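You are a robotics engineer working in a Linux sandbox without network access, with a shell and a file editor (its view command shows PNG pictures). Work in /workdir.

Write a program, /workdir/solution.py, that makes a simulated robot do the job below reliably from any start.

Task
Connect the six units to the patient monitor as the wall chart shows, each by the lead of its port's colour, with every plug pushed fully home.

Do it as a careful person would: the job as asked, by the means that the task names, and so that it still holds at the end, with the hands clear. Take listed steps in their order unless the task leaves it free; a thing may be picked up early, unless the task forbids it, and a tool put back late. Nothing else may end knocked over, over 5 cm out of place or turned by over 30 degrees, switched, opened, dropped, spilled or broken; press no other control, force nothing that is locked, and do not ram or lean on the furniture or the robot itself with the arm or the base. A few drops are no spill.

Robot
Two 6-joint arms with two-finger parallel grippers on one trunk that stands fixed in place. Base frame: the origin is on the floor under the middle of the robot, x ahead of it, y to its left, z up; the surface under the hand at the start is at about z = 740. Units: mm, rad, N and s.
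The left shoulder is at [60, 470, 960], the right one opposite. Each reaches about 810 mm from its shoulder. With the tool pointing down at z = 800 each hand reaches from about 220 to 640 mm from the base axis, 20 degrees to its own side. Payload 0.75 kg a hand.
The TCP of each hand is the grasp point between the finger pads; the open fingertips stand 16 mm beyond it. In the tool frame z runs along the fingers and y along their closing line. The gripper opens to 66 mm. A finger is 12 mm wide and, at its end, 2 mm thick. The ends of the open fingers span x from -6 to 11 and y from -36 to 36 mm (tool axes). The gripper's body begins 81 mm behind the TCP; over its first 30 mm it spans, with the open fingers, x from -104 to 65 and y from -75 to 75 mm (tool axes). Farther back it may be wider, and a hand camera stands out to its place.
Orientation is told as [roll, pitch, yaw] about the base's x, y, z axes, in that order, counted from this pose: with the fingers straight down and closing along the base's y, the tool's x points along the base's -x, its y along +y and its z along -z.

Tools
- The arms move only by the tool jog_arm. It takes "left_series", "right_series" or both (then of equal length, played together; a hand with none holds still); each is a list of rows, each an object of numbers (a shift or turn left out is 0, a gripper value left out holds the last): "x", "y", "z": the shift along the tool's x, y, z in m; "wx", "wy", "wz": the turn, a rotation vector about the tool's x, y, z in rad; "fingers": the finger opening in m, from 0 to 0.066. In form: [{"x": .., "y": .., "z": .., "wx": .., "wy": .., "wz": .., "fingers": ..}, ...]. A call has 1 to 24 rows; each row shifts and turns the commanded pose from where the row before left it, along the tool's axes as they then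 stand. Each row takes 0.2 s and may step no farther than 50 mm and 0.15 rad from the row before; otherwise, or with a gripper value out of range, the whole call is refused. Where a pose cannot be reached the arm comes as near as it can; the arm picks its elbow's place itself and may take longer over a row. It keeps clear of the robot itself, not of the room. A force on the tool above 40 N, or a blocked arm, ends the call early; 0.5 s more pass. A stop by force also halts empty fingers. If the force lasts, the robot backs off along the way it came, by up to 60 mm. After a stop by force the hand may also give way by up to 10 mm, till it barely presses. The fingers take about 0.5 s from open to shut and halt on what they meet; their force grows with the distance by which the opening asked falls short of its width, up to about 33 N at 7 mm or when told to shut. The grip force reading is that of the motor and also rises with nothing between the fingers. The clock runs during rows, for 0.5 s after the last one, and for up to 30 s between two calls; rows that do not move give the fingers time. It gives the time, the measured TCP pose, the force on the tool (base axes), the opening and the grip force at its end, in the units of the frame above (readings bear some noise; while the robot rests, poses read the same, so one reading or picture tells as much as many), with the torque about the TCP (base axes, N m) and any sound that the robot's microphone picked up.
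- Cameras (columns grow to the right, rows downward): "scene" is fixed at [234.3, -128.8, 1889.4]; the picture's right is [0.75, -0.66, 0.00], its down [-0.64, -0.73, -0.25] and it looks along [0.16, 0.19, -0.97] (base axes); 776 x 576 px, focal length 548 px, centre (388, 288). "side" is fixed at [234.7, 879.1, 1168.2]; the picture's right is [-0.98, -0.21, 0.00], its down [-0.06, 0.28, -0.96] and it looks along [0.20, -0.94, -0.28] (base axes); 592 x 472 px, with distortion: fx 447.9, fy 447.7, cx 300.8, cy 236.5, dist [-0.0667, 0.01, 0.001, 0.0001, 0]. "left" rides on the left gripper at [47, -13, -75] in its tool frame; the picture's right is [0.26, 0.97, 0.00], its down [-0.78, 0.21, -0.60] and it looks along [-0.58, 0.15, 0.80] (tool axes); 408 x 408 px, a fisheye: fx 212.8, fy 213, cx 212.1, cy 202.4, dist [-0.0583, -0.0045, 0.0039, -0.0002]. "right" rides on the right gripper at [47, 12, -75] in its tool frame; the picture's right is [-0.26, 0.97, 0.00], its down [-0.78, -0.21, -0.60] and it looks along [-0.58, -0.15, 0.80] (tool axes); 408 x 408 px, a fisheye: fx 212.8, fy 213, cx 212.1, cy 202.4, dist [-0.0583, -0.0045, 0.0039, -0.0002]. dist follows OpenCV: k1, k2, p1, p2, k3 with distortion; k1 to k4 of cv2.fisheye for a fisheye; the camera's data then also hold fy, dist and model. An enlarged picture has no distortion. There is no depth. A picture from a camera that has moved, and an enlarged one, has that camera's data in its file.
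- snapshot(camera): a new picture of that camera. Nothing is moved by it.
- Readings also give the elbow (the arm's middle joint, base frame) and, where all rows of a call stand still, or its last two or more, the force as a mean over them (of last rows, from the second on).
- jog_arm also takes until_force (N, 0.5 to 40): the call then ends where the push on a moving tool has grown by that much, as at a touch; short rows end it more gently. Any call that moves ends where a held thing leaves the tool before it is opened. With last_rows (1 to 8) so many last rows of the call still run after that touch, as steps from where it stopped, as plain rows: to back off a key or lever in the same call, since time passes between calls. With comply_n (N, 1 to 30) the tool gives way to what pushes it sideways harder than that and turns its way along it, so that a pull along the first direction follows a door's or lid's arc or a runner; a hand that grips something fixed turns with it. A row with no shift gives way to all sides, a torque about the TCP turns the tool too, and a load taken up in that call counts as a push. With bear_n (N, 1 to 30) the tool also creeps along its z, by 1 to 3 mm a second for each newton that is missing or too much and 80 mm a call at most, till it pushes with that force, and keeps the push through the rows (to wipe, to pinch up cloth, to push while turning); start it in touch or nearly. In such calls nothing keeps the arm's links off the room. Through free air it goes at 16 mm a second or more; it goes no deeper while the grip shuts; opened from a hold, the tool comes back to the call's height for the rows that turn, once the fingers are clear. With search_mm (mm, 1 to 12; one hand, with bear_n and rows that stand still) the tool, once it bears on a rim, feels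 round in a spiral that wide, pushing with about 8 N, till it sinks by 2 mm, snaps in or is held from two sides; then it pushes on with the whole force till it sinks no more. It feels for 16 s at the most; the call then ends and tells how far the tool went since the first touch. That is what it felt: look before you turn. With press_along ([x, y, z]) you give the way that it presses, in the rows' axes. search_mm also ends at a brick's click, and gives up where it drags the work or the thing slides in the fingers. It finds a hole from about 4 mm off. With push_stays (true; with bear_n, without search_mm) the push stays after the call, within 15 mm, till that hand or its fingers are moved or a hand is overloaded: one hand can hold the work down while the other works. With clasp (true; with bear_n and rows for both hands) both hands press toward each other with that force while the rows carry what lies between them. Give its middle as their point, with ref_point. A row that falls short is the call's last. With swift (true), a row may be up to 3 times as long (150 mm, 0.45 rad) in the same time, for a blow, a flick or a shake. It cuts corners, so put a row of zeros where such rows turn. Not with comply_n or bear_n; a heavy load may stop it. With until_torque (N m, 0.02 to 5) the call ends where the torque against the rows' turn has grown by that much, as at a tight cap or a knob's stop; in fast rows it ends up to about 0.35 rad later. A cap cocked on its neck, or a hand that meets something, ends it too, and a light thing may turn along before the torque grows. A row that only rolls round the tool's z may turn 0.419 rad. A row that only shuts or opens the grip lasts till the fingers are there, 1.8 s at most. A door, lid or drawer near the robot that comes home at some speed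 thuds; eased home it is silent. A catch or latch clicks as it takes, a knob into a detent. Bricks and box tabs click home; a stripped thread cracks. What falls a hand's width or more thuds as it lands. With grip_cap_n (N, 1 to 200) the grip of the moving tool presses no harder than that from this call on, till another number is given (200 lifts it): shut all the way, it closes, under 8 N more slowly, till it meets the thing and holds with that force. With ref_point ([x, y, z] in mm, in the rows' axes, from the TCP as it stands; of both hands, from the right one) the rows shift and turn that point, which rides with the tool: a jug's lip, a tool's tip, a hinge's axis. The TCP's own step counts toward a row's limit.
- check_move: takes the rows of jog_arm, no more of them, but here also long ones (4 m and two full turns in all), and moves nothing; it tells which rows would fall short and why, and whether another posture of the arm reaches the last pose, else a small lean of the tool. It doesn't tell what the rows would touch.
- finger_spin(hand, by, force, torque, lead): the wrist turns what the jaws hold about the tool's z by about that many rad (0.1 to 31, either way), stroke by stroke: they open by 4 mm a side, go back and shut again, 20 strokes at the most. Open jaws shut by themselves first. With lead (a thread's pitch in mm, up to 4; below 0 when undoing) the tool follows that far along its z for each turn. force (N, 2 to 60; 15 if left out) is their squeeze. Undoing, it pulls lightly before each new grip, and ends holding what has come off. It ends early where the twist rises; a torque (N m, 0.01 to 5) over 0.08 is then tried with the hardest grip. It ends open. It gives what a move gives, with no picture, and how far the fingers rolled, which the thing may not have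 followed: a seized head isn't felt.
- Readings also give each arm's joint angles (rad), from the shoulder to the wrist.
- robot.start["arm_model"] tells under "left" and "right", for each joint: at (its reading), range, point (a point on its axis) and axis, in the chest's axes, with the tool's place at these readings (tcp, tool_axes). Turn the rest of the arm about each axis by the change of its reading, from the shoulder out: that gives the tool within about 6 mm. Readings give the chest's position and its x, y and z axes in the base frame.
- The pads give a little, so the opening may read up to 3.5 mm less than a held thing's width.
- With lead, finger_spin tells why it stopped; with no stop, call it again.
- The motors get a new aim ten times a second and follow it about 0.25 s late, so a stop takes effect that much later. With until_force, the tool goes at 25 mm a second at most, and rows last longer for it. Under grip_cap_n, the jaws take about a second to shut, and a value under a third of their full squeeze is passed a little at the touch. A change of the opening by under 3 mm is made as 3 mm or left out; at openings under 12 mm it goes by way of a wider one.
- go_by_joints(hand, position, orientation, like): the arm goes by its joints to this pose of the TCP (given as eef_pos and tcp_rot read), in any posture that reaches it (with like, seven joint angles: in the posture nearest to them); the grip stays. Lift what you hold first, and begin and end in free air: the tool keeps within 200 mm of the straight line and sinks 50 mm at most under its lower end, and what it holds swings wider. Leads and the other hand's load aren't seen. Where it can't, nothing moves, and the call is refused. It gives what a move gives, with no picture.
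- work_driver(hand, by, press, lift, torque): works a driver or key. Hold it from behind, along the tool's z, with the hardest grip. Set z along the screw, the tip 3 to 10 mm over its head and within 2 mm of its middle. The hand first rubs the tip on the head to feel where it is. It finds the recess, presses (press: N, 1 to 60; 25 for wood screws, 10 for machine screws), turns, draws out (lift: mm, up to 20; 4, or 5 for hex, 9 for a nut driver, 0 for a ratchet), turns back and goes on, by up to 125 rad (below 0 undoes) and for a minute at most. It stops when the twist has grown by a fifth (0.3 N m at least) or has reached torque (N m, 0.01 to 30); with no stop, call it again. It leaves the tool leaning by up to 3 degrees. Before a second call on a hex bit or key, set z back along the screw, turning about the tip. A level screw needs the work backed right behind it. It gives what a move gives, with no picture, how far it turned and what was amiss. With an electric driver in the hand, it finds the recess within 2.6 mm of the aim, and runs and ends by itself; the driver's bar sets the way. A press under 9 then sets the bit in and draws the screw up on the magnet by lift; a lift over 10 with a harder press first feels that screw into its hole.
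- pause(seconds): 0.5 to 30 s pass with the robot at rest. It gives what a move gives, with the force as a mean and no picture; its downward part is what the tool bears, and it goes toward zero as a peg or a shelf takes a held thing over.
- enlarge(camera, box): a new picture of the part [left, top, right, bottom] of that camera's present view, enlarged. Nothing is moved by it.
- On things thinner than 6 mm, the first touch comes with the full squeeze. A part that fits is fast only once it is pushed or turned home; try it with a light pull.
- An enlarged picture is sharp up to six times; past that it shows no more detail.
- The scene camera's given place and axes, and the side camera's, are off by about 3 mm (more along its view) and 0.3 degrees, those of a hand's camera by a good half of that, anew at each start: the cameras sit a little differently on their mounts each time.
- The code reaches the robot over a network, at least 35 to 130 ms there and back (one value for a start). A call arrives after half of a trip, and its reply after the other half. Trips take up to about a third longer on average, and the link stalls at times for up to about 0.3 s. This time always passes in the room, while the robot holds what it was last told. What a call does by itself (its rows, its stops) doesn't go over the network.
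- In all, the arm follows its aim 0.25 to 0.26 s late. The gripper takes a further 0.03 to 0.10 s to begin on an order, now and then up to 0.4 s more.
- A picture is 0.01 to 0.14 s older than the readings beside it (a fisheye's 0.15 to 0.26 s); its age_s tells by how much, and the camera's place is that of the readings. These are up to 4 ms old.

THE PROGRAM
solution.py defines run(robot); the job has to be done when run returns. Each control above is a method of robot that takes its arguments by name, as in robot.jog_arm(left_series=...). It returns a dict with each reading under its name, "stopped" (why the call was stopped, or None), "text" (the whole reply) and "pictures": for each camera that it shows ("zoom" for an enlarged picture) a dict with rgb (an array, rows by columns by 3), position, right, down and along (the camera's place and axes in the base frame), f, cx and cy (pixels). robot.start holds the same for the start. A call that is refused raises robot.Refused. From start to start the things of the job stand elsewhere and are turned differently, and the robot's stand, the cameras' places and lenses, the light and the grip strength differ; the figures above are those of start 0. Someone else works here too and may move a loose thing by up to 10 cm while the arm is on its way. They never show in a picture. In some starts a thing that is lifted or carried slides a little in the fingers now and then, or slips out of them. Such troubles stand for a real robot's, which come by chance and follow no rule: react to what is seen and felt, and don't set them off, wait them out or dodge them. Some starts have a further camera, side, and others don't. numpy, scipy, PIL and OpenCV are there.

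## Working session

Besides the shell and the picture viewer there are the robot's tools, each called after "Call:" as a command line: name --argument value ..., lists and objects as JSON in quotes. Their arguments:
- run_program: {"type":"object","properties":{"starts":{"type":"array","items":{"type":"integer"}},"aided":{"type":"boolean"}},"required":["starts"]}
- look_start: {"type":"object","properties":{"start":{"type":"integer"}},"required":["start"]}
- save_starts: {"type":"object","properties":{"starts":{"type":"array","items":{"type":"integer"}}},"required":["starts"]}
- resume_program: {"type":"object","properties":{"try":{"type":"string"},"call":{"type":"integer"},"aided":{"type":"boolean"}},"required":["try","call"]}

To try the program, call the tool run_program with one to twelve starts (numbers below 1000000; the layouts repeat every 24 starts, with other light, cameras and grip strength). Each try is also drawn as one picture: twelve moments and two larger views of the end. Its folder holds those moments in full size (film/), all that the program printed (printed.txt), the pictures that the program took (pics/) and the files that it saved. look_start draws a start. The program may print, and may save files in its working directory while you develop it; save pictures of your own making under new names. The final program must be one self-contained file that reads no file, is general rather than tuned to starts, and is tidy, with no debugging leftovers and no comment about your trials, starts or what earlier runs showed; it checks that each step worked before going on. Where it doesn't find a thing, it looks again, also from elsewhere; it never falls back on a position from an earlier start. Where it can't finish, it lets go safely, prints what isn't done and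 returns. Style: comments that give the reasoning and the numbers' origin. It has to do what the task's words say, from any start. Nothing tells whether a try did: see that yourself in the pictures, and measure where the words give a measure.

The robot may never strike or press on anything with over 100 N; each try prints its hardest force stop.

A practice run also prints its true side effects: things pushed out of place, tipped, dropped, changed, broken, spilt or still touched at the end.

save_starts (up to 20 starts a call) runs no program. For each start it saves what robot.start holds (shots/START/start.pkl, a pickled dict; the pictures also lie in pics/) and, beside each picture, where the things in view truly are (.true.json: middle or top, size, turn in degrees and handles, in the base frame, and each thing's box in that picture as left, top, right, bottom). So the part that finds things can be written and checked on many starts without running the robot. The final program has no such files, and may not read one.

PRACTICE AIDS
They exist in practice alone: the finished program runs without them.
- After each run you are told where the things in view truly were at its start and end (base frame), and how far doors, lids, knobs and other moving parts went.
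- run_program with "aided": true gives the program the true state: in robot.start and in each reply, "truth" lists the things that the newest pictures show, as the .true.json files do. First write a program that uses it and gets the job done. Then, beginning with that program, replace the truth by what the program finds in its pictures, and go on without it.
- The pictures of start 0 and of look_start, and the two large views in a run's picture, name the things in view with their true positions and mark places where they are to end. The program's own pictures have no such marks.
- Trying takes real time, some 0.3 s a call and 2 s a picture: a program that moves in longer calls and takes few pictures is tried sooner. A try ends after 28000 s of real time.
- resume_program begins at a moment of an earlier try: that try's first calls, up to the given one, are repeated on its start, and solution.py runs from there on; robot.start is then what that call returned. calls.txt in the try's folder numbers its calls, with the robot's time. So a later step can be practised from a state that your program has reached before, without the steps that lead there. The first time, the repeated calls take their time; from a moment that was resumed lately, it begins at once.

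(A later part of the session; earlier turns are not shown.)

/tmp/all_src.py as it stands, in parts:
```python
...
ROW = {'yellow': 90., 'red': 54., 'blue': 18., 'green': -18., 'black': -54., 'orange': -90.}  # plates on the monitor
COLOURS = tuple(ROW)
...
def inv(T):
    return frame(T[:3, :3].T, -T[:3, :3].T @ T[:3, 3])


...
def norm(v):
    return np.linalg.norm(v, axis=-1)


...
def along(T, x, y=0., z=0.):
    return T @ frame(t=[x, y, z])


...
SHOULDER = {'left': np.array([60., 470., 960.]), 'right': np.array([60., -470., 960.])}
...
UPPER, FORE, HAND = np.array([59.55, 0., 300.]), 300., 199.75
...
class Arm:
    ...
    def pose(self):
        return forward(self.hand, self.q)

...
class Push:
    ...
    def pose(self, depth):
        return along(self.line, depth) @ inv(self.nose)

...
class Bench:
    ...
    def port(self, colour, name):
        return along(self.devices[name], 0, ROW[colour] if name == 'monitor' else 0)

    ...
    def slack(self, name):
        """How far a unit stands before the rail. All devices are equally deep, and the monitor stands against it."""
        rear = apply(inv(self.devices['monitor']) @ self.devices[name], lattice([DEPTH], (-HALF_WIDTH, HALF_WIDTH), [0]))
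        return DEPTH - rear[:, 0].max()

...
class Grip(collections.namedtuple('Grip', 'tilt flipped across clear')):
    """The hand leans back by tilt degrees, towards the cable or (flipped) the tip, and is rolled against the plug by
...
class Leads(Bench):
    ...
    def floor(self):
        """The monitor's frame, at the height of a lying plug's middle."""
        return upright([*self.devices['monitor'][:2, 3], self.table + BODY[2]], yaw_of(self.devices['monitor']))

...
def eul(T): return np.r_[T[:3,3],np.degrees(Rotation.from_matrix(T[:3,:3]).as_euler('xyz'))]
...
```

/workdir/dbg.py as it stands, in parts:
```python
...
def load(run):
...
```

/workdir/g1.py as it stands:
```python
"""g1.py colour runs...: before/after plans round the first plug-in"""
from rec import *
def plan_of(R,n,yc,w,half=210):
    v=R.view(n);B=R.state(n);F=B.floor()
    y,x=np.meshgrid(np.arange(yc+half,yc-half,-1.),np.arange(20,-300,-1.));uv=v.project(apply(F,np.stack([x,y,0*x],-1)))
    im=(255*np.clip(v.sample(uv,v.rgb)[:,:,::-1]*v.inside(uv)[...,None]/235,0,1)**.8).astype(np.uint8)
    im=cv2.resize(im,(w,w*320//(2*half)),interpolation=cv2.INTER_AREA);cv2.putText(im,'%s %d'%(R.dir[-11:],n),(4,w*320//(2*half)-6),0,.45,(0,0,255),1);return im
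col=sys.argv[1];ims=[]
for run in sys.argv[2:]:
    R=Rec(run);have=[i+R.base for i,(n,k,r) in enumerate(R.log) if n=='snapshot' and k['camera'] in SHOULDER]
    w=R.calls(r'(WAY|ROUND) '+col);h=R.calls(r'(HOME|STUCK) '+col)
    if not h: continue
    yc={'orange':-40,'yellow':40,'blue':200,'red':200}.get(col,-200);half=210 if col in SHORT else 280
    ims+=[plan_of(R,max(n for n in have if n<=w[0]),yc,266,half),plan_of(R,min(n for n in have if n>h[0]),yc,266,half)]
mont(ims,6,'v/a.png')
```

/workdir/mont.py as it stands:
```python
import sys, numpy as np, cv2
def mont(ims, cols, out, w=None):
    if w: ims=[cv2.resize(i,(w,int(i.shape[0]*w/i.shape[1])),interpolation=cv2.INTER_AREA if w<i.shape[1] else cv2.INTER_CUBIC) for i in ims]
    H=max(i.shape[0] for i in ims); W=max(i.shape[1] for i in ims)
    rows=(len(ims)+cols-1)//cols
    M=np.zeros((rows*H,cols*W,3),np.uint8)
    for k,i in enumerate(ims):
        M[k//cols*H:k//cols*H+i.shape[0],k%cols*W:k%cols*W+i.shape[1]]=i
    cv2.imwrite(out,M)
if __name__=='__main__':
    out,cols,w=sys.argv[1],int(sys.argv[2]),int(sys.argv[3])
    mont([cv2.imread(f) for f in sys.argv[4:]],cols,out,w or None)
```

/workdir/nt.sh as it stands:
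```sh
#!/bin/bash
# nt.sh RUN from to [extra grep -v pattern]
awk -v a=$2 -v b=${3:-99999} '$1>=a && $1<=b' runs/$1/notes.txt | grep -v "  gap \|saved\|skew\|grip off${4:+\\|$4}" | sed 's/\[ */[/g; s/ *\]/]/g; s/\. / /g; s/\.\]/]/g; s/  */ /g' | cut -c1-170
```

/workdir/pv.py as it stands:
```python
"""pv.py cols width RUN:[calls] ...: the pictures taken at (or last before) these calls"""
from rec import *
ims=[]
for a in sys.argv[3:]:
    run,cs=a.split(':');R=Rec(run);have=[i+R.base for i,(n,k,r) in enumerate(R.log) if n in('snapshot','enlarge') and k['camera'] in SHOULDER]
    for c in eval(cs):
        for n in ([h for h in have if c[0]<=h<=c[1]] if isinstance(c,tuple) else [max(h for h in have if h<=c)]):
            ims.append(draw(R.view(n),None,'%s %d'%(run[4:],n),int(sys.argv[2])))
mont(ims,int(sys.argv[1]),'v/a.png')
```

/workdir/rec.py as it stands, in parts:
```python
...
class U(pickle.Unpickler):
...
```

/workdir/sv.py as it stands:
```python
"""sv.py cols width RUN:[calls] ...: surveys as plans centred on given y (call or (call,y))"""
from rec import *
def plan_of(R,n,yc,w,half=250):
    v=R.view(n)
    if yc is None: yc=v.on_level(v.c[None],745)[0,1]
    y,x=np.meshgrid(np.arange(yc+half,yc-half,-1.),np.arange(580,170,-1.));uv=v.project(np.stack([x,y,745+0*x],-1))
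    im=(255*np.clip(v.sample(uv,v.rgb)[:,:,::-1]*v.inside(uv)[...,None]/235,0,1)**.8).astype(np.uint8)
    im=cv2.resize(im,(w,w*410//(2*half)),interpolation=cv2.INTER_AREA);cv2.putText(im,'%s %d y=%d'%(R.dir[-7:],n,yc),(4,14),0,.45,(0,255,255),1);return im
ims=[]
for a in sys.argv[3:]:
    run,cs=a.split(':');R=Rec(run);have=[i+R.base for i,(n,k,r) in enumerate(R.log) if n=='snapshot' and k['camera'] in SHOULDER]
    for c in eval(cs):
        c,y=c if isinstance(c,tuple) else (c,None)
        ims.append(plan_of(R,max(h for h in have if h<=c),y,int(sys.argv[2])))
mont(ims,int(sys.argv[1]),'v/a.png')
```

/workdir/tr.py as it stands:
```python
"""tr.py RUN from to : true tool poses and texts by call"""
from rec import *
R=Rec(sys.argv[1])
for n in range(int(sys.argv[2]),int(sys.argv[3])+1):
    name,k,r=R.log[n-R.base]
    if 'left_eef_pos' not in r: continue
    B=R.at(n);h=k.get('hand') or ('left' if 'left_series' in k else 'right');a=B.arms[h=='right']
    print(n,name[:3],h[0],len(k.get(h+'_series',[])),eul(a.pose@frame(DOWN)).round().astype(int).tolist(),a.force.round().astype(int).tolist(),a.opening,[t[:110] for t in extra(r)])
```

```bash
cd /workdir && OMP_NUM_THREADS=1 python3 pv.py 5 320 "039_start32:[247,273,431,600,678,693,725,754,810]" "039_start42:[210,690,693,742,755,798]"
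```

```text
(no output)
```

View /workdir/v/a.png

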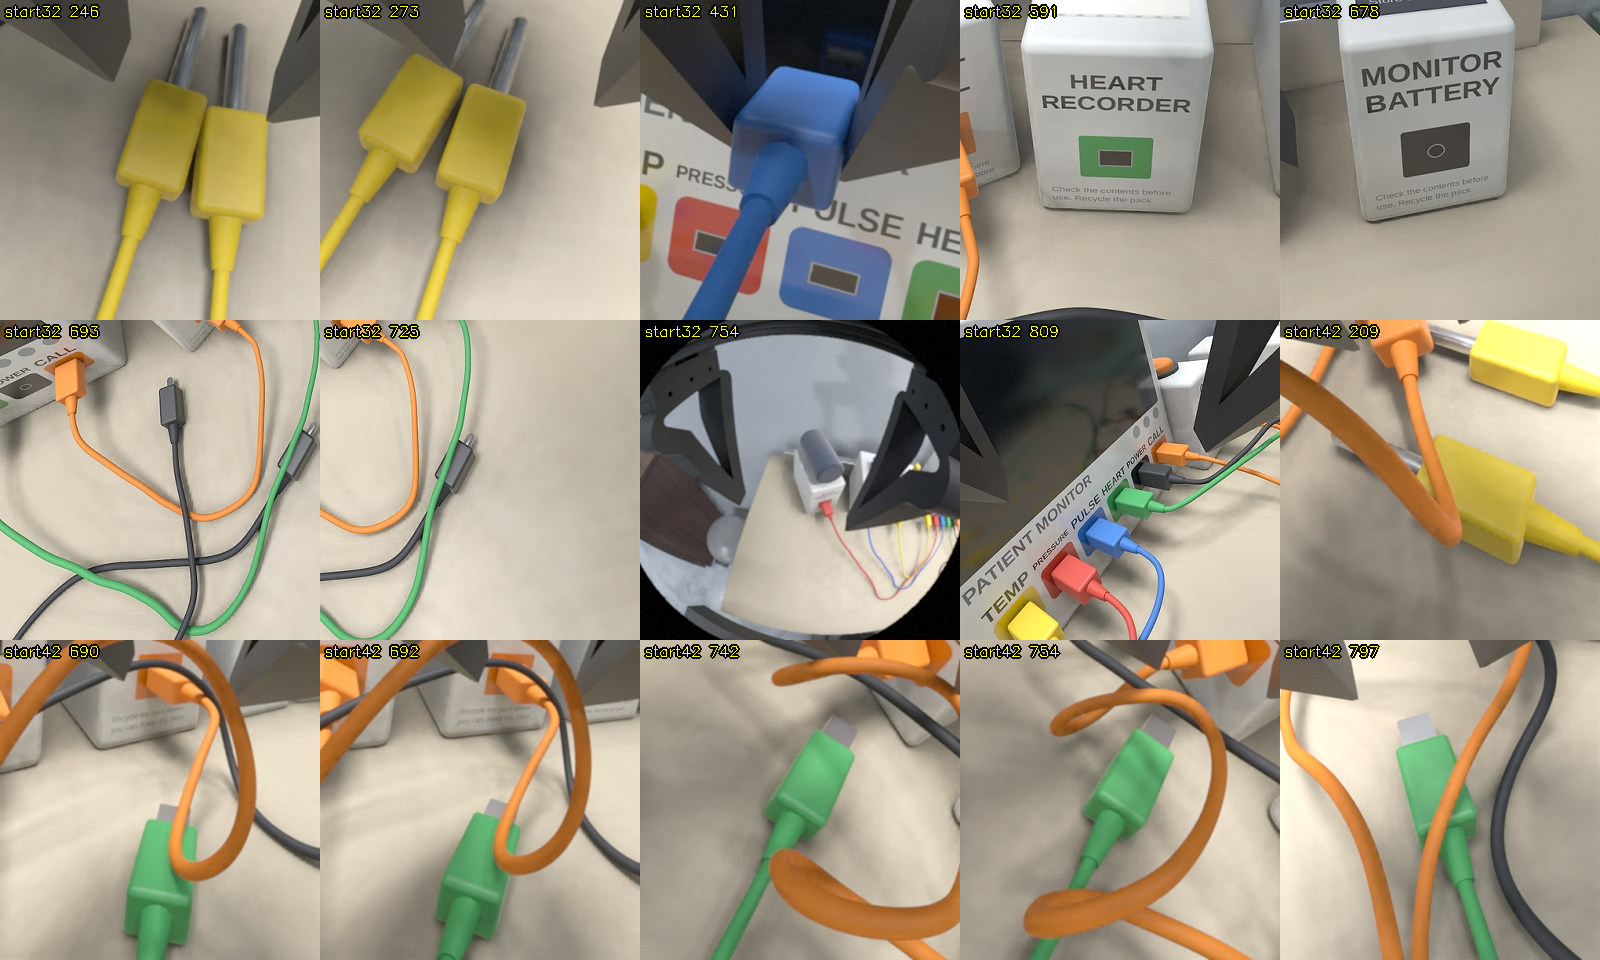

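```bash
cd /workdir && export OMP_NUM_THREADS=1; python3 tr.py 039_start39 342 345; python3 tr.py 039_start39 360 366; python3 tr.py 039_start39 374 379;  python3 tr.py 039_start42 741 746; python3 tr.py 039_start42 796 801; grep " port orange" runs/039_start39/notes.txt | sed 's/  */ /g'; python3 tr.py 039_start32 763 775; python3 pv.py 5 320 "039_start39:[343,362,364,375,377,405,407,409,432,447]"
```

```text
342 jog r 12 [458, -173, 816, 1, -44, -35] [-5, -6, 3] 30.0 []
344 jog r 6 [464, -171, 806, 4, -47, -38] [-16, -10, 33] 22.2 ['stopped in row 6 (right hand): the force on the tool passed its limit at 40 N (the readings are from after the']
345 go_ r 0 [464, -171, 806, 4, -47, -38] [1, 1, 0] 22.2 []
360 jog r 16 [403, -149, 929, 9, -2, 79] [-8, -6, 1] 21.8 []
361 jog r 21 [413, -162, 816, 0, -20, -180] [-7, -6, 2] 21.8 []
363 jog r 5 [417, -152, 794, 1, -19, 176] [-17, -13, 21] 21.8 []
365 jog r 5 [419, -150, 794, 0, -19, 176] [-1, 0, 4] 21.8 ['stopped in row 4 (right hand): the force on the tool passed its limit at 63 N (the readings are from after the']
366 go_ r 0 [418, -151, 794, 0, -19, 176] [2, 2, -1] 21.8 []
374 jog r 20 [460, -173, 816, 0, -45, -36] [-5, -6, 3] 29.8 []
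376 jog r 6 [468, -167, 805, 7, -48, -41] [-5, -6, 28] 30.0 []
378 go_ r 0 [462, -159, 790, 5, -47, -38] [3, 6, -8] 30.0 ['stopped (right hand): the force on the tool passed its limit at 52 N (the readings are from after the stop); t']
379 go_ r 0 [461, -158, 790, 5, -47, -38] [-2, -3, -1] 30.0 []
741 jog l 9 [472, -40, 821, -29, -26, 47] [-6, 10, 3] 28.3 []
743 jog l 7 [467, -33, 779, -32, -27, 49] [1, -2, 8] 27.6 []
745 go_ l 0 [476, -39, 772, -33, -28, 50] [-6, 13, 11] 30.1 []
746 go_ l 0 [476, -40, 774, -33, -28, 50] [2, -4, 1] 30.6 []
796 jog r 9 [443, -104, 817, 2, -19, 37] [2, 2, 3] 29.9 []
798 jog r 5 [445, -103, 779, 1, -21, 37] [2, 2, 4] 25.1 []
800 go_ r 0 [448, -103, 769, 0, -22, 38] [2, 0, 10] 25.5 []
251 port orange 96 1.00 [ 2.92 -2.19 2.09 0.03 0.08 1.68]
274 port orange 24 1.00 [ 0.65 0.17 0.03 0. 0. -0.6 ]
274 port orange 24 1.00 [ 0.65 0.17 0.03 0. 0. -0.63]
276 port orange 57 1.00 [-0.28 0.33 1.23 -0.01 -0.01 -0.39]
763 jog r 4 [421, -188, 762, 0, -26, -53] [1, 1, 3] 12.8 []
764 jog r 6 [421, -187, 806, 0, -26, -53] [1, 0, -7] 12.8 []
765 jog r 19 [508, -321, 879, 1, -24, 3] [9, 10, -8] 13.0 []
768 jog r 5 [501, -322, 885, 1, -23, 4] [9, 17, -13] 13.0 []
770 jog r 6 [500, -322, 909, 1, -23, 4] [3, 15, -16] 13.0 []
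772 jog r 7 [508, -313, 919, 0, -24, 2] [-8, 0, -5] 13.0 []
774 jog r 11 [520, -347, 798, 0, -26, 5] [0, 3, 3] 13.0 []
775 go_ r 0 [521, -347, 793, 0, -26, 6] [-5, -1, 2] 12.8 []
```

View /workdir/v/a.png

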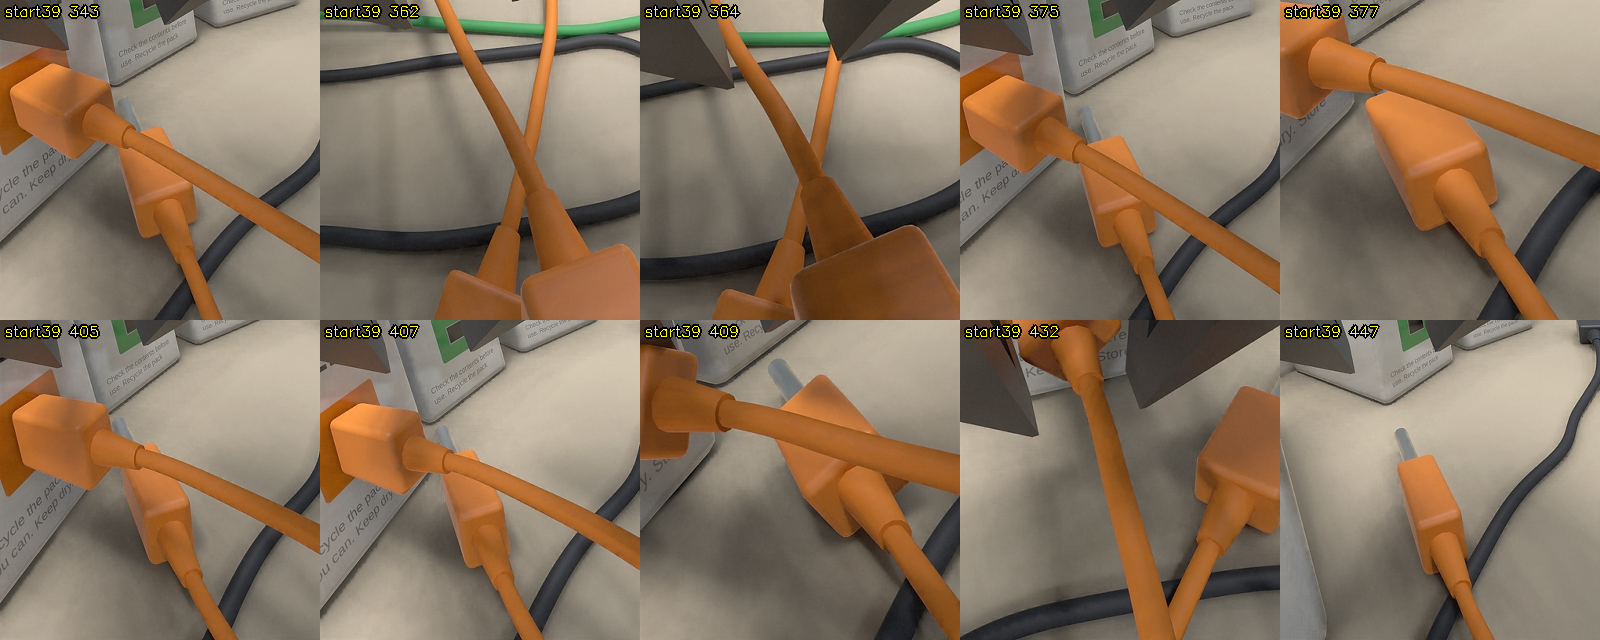

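```bash
cd /workdir && export OMP_NUM_THREADS=1; python3 sv.py 5 320 "039_start41:[(54,350),(57,200),(202,50),(398,200),(418,150),(458,150),(503,150),(519,150),(534,50),(586,0),(643,0),(686,300),(706,150)]" "039_start42:[(62,300),(158,200),(181,100),(222,50),(266,0),(309,0),(662,-150)]"; cat lay.py t29.py
```

```text
import json,glob,numpy as np,cv2,pickle,sys
from mont import mont
ims=[]
col={'red':(0,0,255),'blue':(255,80,0),'yellow':(0,220,220),'orange':(0,130,255),'green':(0,180,0)}
for s in eval(sys.argv[1]):
    p=pickle.load(open(f'shots/{s}/start.pkl','rb'))['pictures']['scene']
    k=2.2
    y,x=np.meshgrid(np.arange(600,-600,-k),np.arange(660,150,-k));P=np.stack([x,y,745+0*x],-1)-p['position']
    z=P@p['along'];u=P@p['right']/z*p['f']+p['cx'];v=P@p['down']/z*p['f']+p['cy']
    im=cv2.remap(np.array(p['rgb'])[:,:,::-1].copy(),u.astype('f4'),v.astype('f4'),cv2.INTER_CUBIC)
    for f in glob.glob(f'shots/{s}/pics/*.true.json'):
        for t in json.load(open(f))['things']:
            c=col.get(t['name'].split()[0]);px=lambda q:(int((600-q[1])/k),int((660-q[0])/k))
            if t['name'].endswith('plug') and c:
                h=np.radians(t['yaw']+90);q=np.array(t['centre'][:2]);d=np.array([np.cos(h),np.sin(h)])
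                cv2.arrowedLine(im,px(q-25*d),px(q+30*d),c,2,cv2.LINE_AA,0,.3)
    cv2.putText(im,str(s),(4,18),0,.6,(255,255,0),2);ims.append(im)
mont(ims,3,'v/a.png')
from rec import *
import time
for s in (0,1,2,3,4,5,8,10):
    R=Rec('036_start%d'%s);B=R.at(R.calls('ORDER')[0])
    print(s,'props',[(c,B.prop(c).round()) for c in B.colours if B.prop(c) is not None])
    for c in ('orange','yellow'):
        t=time.time();plug,name=B.pairs(c,B.loose[c])[0];w=B.way(c,plug,name)
        print('  ',c,name,eul(plug)[[0,1,5]].round(),w and (w.arm.hand,np.round(w.grip),'' if w.spot is None else eul(w.spot)[[0,1,5]].round(),w.then and np.round(w.then)),'%.0fs'%(time.time()-t))
```

View /workdir/v/a.png

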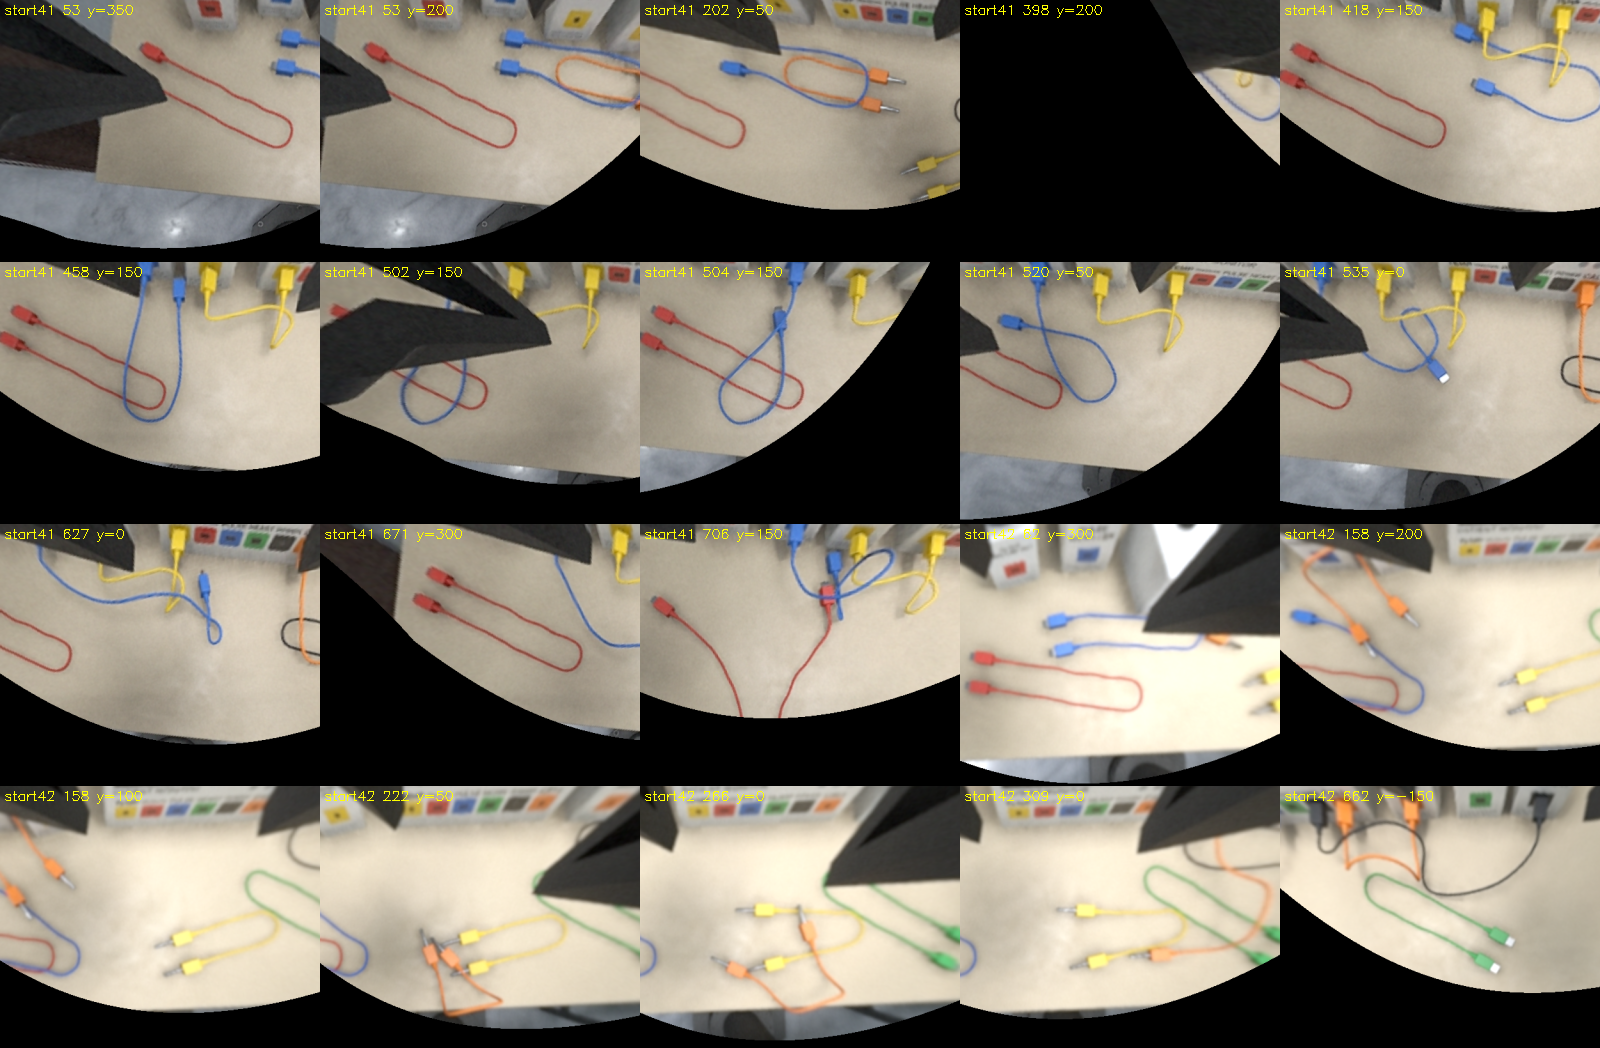

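```bash
cd /workdir && export OMP_NUM_THREADS=1; cat > t31.py <<'E'
from rec import *
runs={}
for d in sorted(glob.glob('runs/*_start*')):
    if glob.glob(d+'/state_*.pkl') and int(d[5:8])>=27: runs[int(d.split('start')[1])%24]=d if int(d[5:8]) in (27,36,39) else runs.get(int(d.split('start')[1])%24,d)
for s,d in sorted(runs.items()):
    f=sorted(glob.glob(d+'/state_*.pkl'),key=lambda f:int(f.split('_')[-1][:-4]))[0];B=U(open(f,'rb')).load();B.__class__=Job
    B.home=set();B.colours=list(COLOURS)
    sq=inv(Grip(45,False,0,1).pose(B.floor(),B.table))@B.floor();out=[]
    for c,n in [('yellow','yellow')]+[(c,'monitor') for c in ROW]+[('orange','orange')]:
        t=''
        for a in B.arms:
            T=along(B.port(c,n),-14+(B.slack(c) if n==c else 0))@inv(sq);w=T[:3,3]-HAND*T[:3,2]-SHOULDER[a.hand];t+='%4d'%(606-norm(w))
        out.append(c[:3]+n[0]+t)
    print('%2d'%s,eul(B.devices['monitor'])[[0,1,5]].round().astype(int),' |'.join(out))
E
python3 t31.py; python3 lay.py "range(12,24)"
```

```text
 0 [538  38  -9] yely 192-199 |yelm 142-102 |redm 121 -68 |blum  99 -34 |grem  74  -1 |blam  49  31 |oram  22  64 |orao -58 155
 1 [462  34 -13] yely 229-136 |yelm 193 -75 |redm 170 -39 |blum 146  -4 |grem 120  30 |blam  93  65 |oram  65 100 |orao -25 207
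 2 [509 -23   9] yely 152 -26 |yelm  92  24 |redm  59  52 |blum  26  79 |grem  -7 105 |blam -41 129 |oram -75 152 |orao-151 198
 3 [497  11  -5] yely 216-140 |yelm 147 -44 |redm 120 -11 |blum  92  21 |grem  64  54 |blam  34  86 |oram   4 118 |orao -69 191
 4 [489 -17 -12] yely 192-131 |yelm 136 -38 |redm 112  -3 |blum  87  31 |grem  61  65 |blam  33  99 |oram   5 133 |orao -64 212
 5 [492  14 -16] yely 198-169 |yelm 158 -81 |redm 139 -45 |blum 118 -10 |grem  95  24 |blam  71  59 |oram  46  94 |orao -34 198
 6 [495  98  -2] yely 267-203 |yelm 212-116 |redm 187 -82 |blum 161 -49 |grem 133 -16 |blam 104  16 |oram  75  48 |orao -26 152
 7 [534  35   6] yely 219-144 |yelm 130 -49 |redm 100 -19 |blum  69   8 |grem  38  36 |blam   6  63 |oram -25  89 |orao-117 155
 8 [524  56   6] yely 239-161 |yelm 153 -64 |redm 123 -34 |blum  92  -4 |grem  61  24 |blam  29  51 |oram  -2  78 |orao -84 141
 9 [509 -36  12] yely 182 -43 |yelm  76  44 |redm  42  70 |blum   7  95 |grem -26 119 |blam -61 141 |oram -96 162 |orao-160 196
10 [ 507 -150   -8] yely 101 -28 |yelm  13  78 |redm -15 110 |blum -44 141 |grem -74 171 |blam-104 200 |oram-135 229 |orao-212 292
11 [512 -42   8] yely 162 -39 |yelm  77  36 |redm  44  63 |blum  10  90 |grem -22 116 |blam -56 140 |oram -91 162 |orao-154 201
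12 [497   9   9] yely 177 -44 |yelm 127   0 |redm  94  28 |blum  61  57 |grem  28  84 |blam  -5 110 |oram -39 135 |orao-129 194
13 [511  21   5] yely 209-106 |yelm 134 -28 |redm 103   1 |blum  72  31 |grem  40  60 |blam   7  87 |oram -24 114 |orao-114 180
15 [543  42  -9] yely 188-194 |yelm 141-106 |redm 120 -72 |blum  97 -38 |grem  73  -5 |blam  48  27 |oram  21  59 |orao -21 110
17 [ 503 -119   -1] yely 119 -11 |yelm  32  77 |redm   0 108 |blum -30 137 |grem -63 165 |blam -95 192 |oram-128 218 |orao-195 266
18 [499  72  -3] yely 217-132 |yelm 190 -93 |redm 164 -60 |blum 137 -27 |grem 109   5 |blam  80  37 |oram  50  69 |orao -49 168
```

View /workdir/v/a.png

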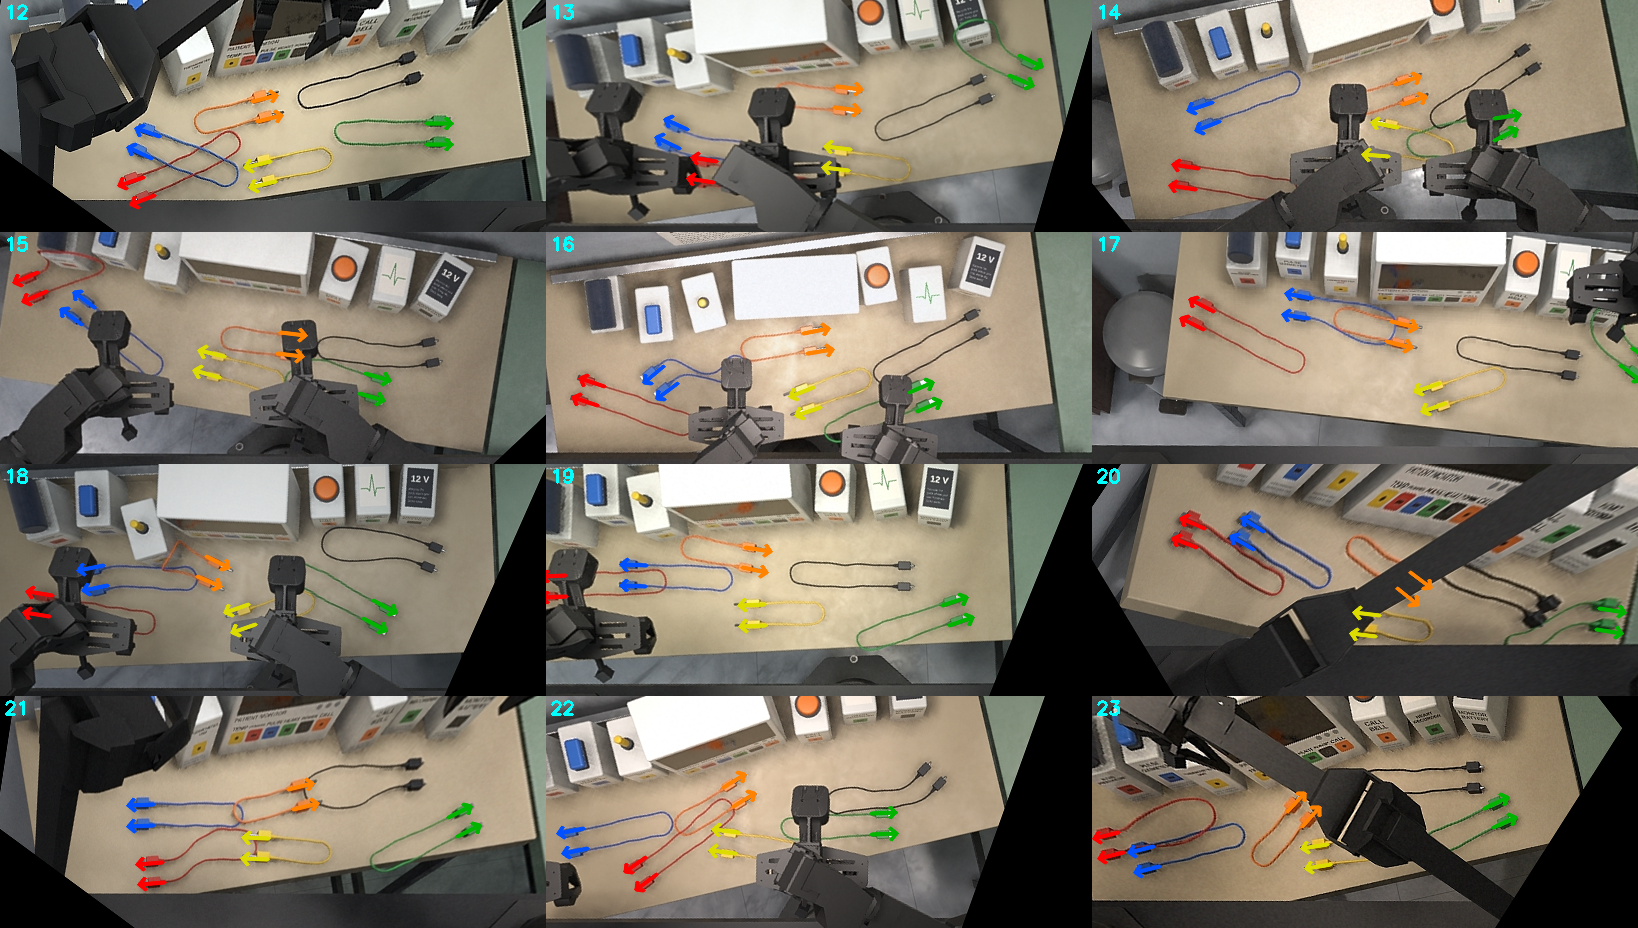

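```bash
cd /workdir && export OMP_NUM_THREADS=1; python3 g1.py orange $(ls runs | grep ^036); cp v/a.png v/b.png; python3 g1.py yellow $(ls runs | grep ^036); python3 -c "
import cv2,numpy as np
cv2.imwrite('v/a.png',np.vstack([cv2.imread('v/b.png'),cv2.imread('v/a.png')]))"
```

```text
(no output)
```

View /workdir/v/a.png

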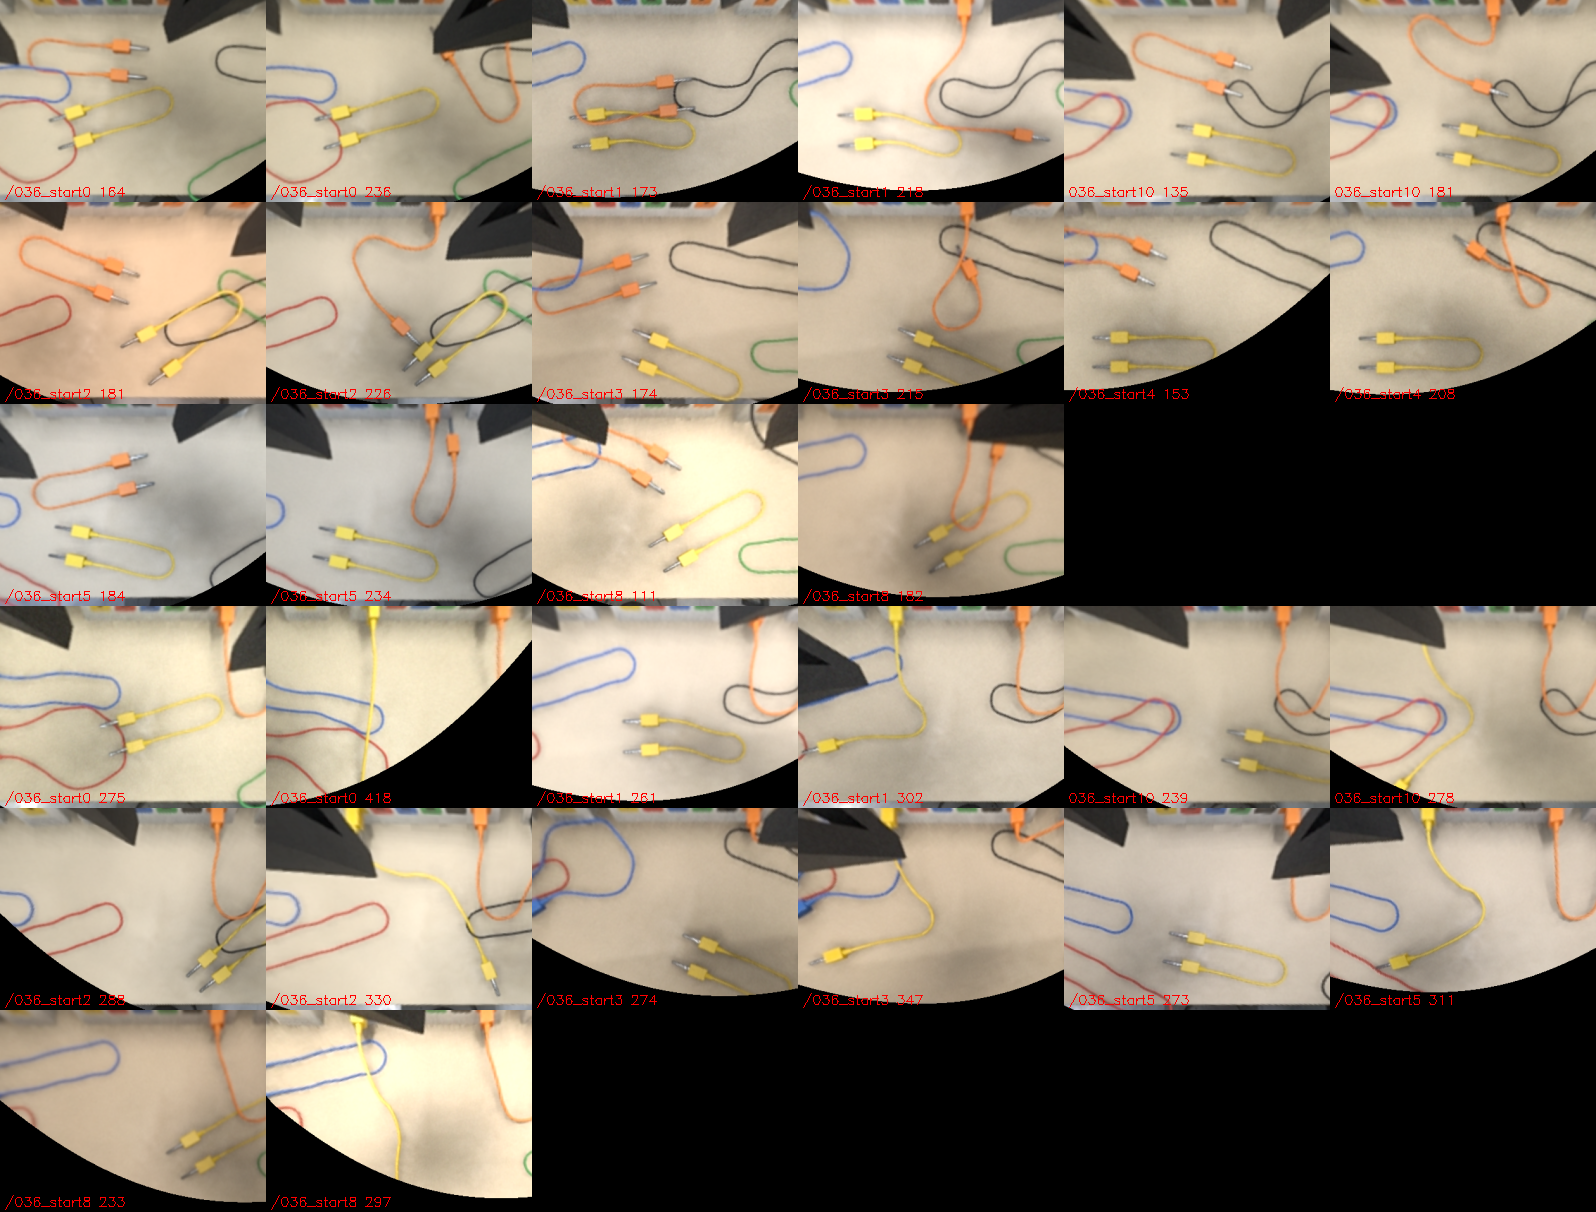

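```bash
cd /workdir
export OMP_NUM_THREADS=1; for r in 30 32 37 39 41 42; do echo $r $(grep -E "^[0-9]+ (red|green|black|yellow) [0-9]" runs/039_start$r/notes.txt | awk '{print $1,$2}' | tr '\n' ' ') / $(grep "  fit" runs/039_start$r/notes.txt | awk '$1<80{print $1,$3}' | uniq | tr '\n' ' '); done; ./nt.sh 039_start30 560 700 "  fit\|push\| port \|slack\|beside\| near \|standoff\|in hand\|CHECK"
```

```text
30 40 green 40 black 42 black 45 yellow 45 red 47 red / 50 red 51 blue 52 orange 55 yellow 56 black 59 black 63 green 66 green 70 green 74 green
32 41 green 41 black 43 black 46 yellow 48 red / 51 red 52 blue 55 yellow 56 orange 57 orange 60 green 61 black 62 orange 66 green 69 black
37 45 green 45 black 47 black 50 yellow 52 red / 55 red 56 blue 59 yellow 60 yellow 61 orange 62 orange 66 black 67 orange 70 green
39 44 green 44 black 46 black 49 yellow 49 red 51 red / 54 red 55 red 56 red 57 red 58 red 59 blue 62 yellow 63 orange 64 orange 67 green 68 black
41 44 green 44 black 46 black 49 yellow 51 red / 54 red 55 red 56 blue 57 blue 59 orange 62 yellow 63 yellow 64 black 65 orange 69 yellow 70 black 71 orange 74 green 77 green
42 38 green 38 black 41 yellow 43 red / 46 red 47 blue 48 orange 51 yellow 52 yellow 55 green 59 black 63 blue
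575 HOME red monitor [8.3 0.6 0.3] roll 0
583 WAY red red [361 539 746 -2 -1 82] left [45 0 0 1] 
590 shut 16.6 of 18.0 1
607 HOME red red [8.2 0.2 -0.1] roll 0
616 ROUND black monitor [379 -236 747 -1 2 -72] right [20 0 0 4] [353 -145 -72] 
623 shut 16.6 of 18.0 4
634 WAY black monitor [356 -144 748 -2 3 -70] left [45 0 0 1] 
643 shut 16.6 of 18.0 1
659 HOME black monitor [9.8 0.6 0.1] roll 0
669 WAY black black [318 -203 748 -5 -1 -66] right [45 0 0 1] 
676 shut 17.0 of 18.0 1
692 HOME black black [9.8 0.1 -0.2] roll 0
700 ROUND green monitor [432 -381 747 -1 -1 -133] right [0 1 0 4] [416 -48 -13] 
```

```bash
cd /workdir && export OMP_NUM_THREADS=1; python3 pv.py 4 400 "039_start30:[42,65]" "039_start32:[43]" "039_start37:[47,598]" "039_start39:[51,53]" "039_start41:[46,73]" "039_start42:[41,48,45]"; ./nt.sh 039_start30 700 860 "  fit\|push\| port \|slack\|beside\| near \|standoff\|in hand\|CHECK"
```

```text
700 ROUND green monitor [432 -381 747 -1 -1 -133] right [0 1 0 4] [416 -48 -13] 
706 shut 16.6 of 18.0 4
723 ROUND green monitor [389 -55 744 -20 5 -138] right [20 1 0 4] [358 -84 -78] 
730 shut 17.0 of 18.0 5.0
745 ROUND green monitor [358 -90 745 -39 13 -130] right [20 1 9 4] [334 31 -110] 
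747 ROUND green monitor [359 -94 751 -41 2 -131] right [20 1 11 4] [334 28 -111] 
749 ROUND green monitor [359 -94 751 -30 1 -134] right [20 1 0 4] [303 -1 -114] 
756 shut 17.0 of 18.0 4
774 WAY green monitor [302 1 746 -31 -1 -120] left [45 0 1 1] 
783 shut 17.0 of 18.2 1
801 HOME green monitor [12.5 0.6 0.4] roll 0
816 ROUND green green [363 -223 746 -3 1 -132] right [0 0 0 4] [363 -223 -112] pivot
824 shut 16.6 of 18.0 4
830 pivoted 17.8 4.8 [-0.8 -0.1 -0.2 -0.2 -0.2 0.1]
852 HOME green green [15.1 -3.2 -0.1] roll 0
```

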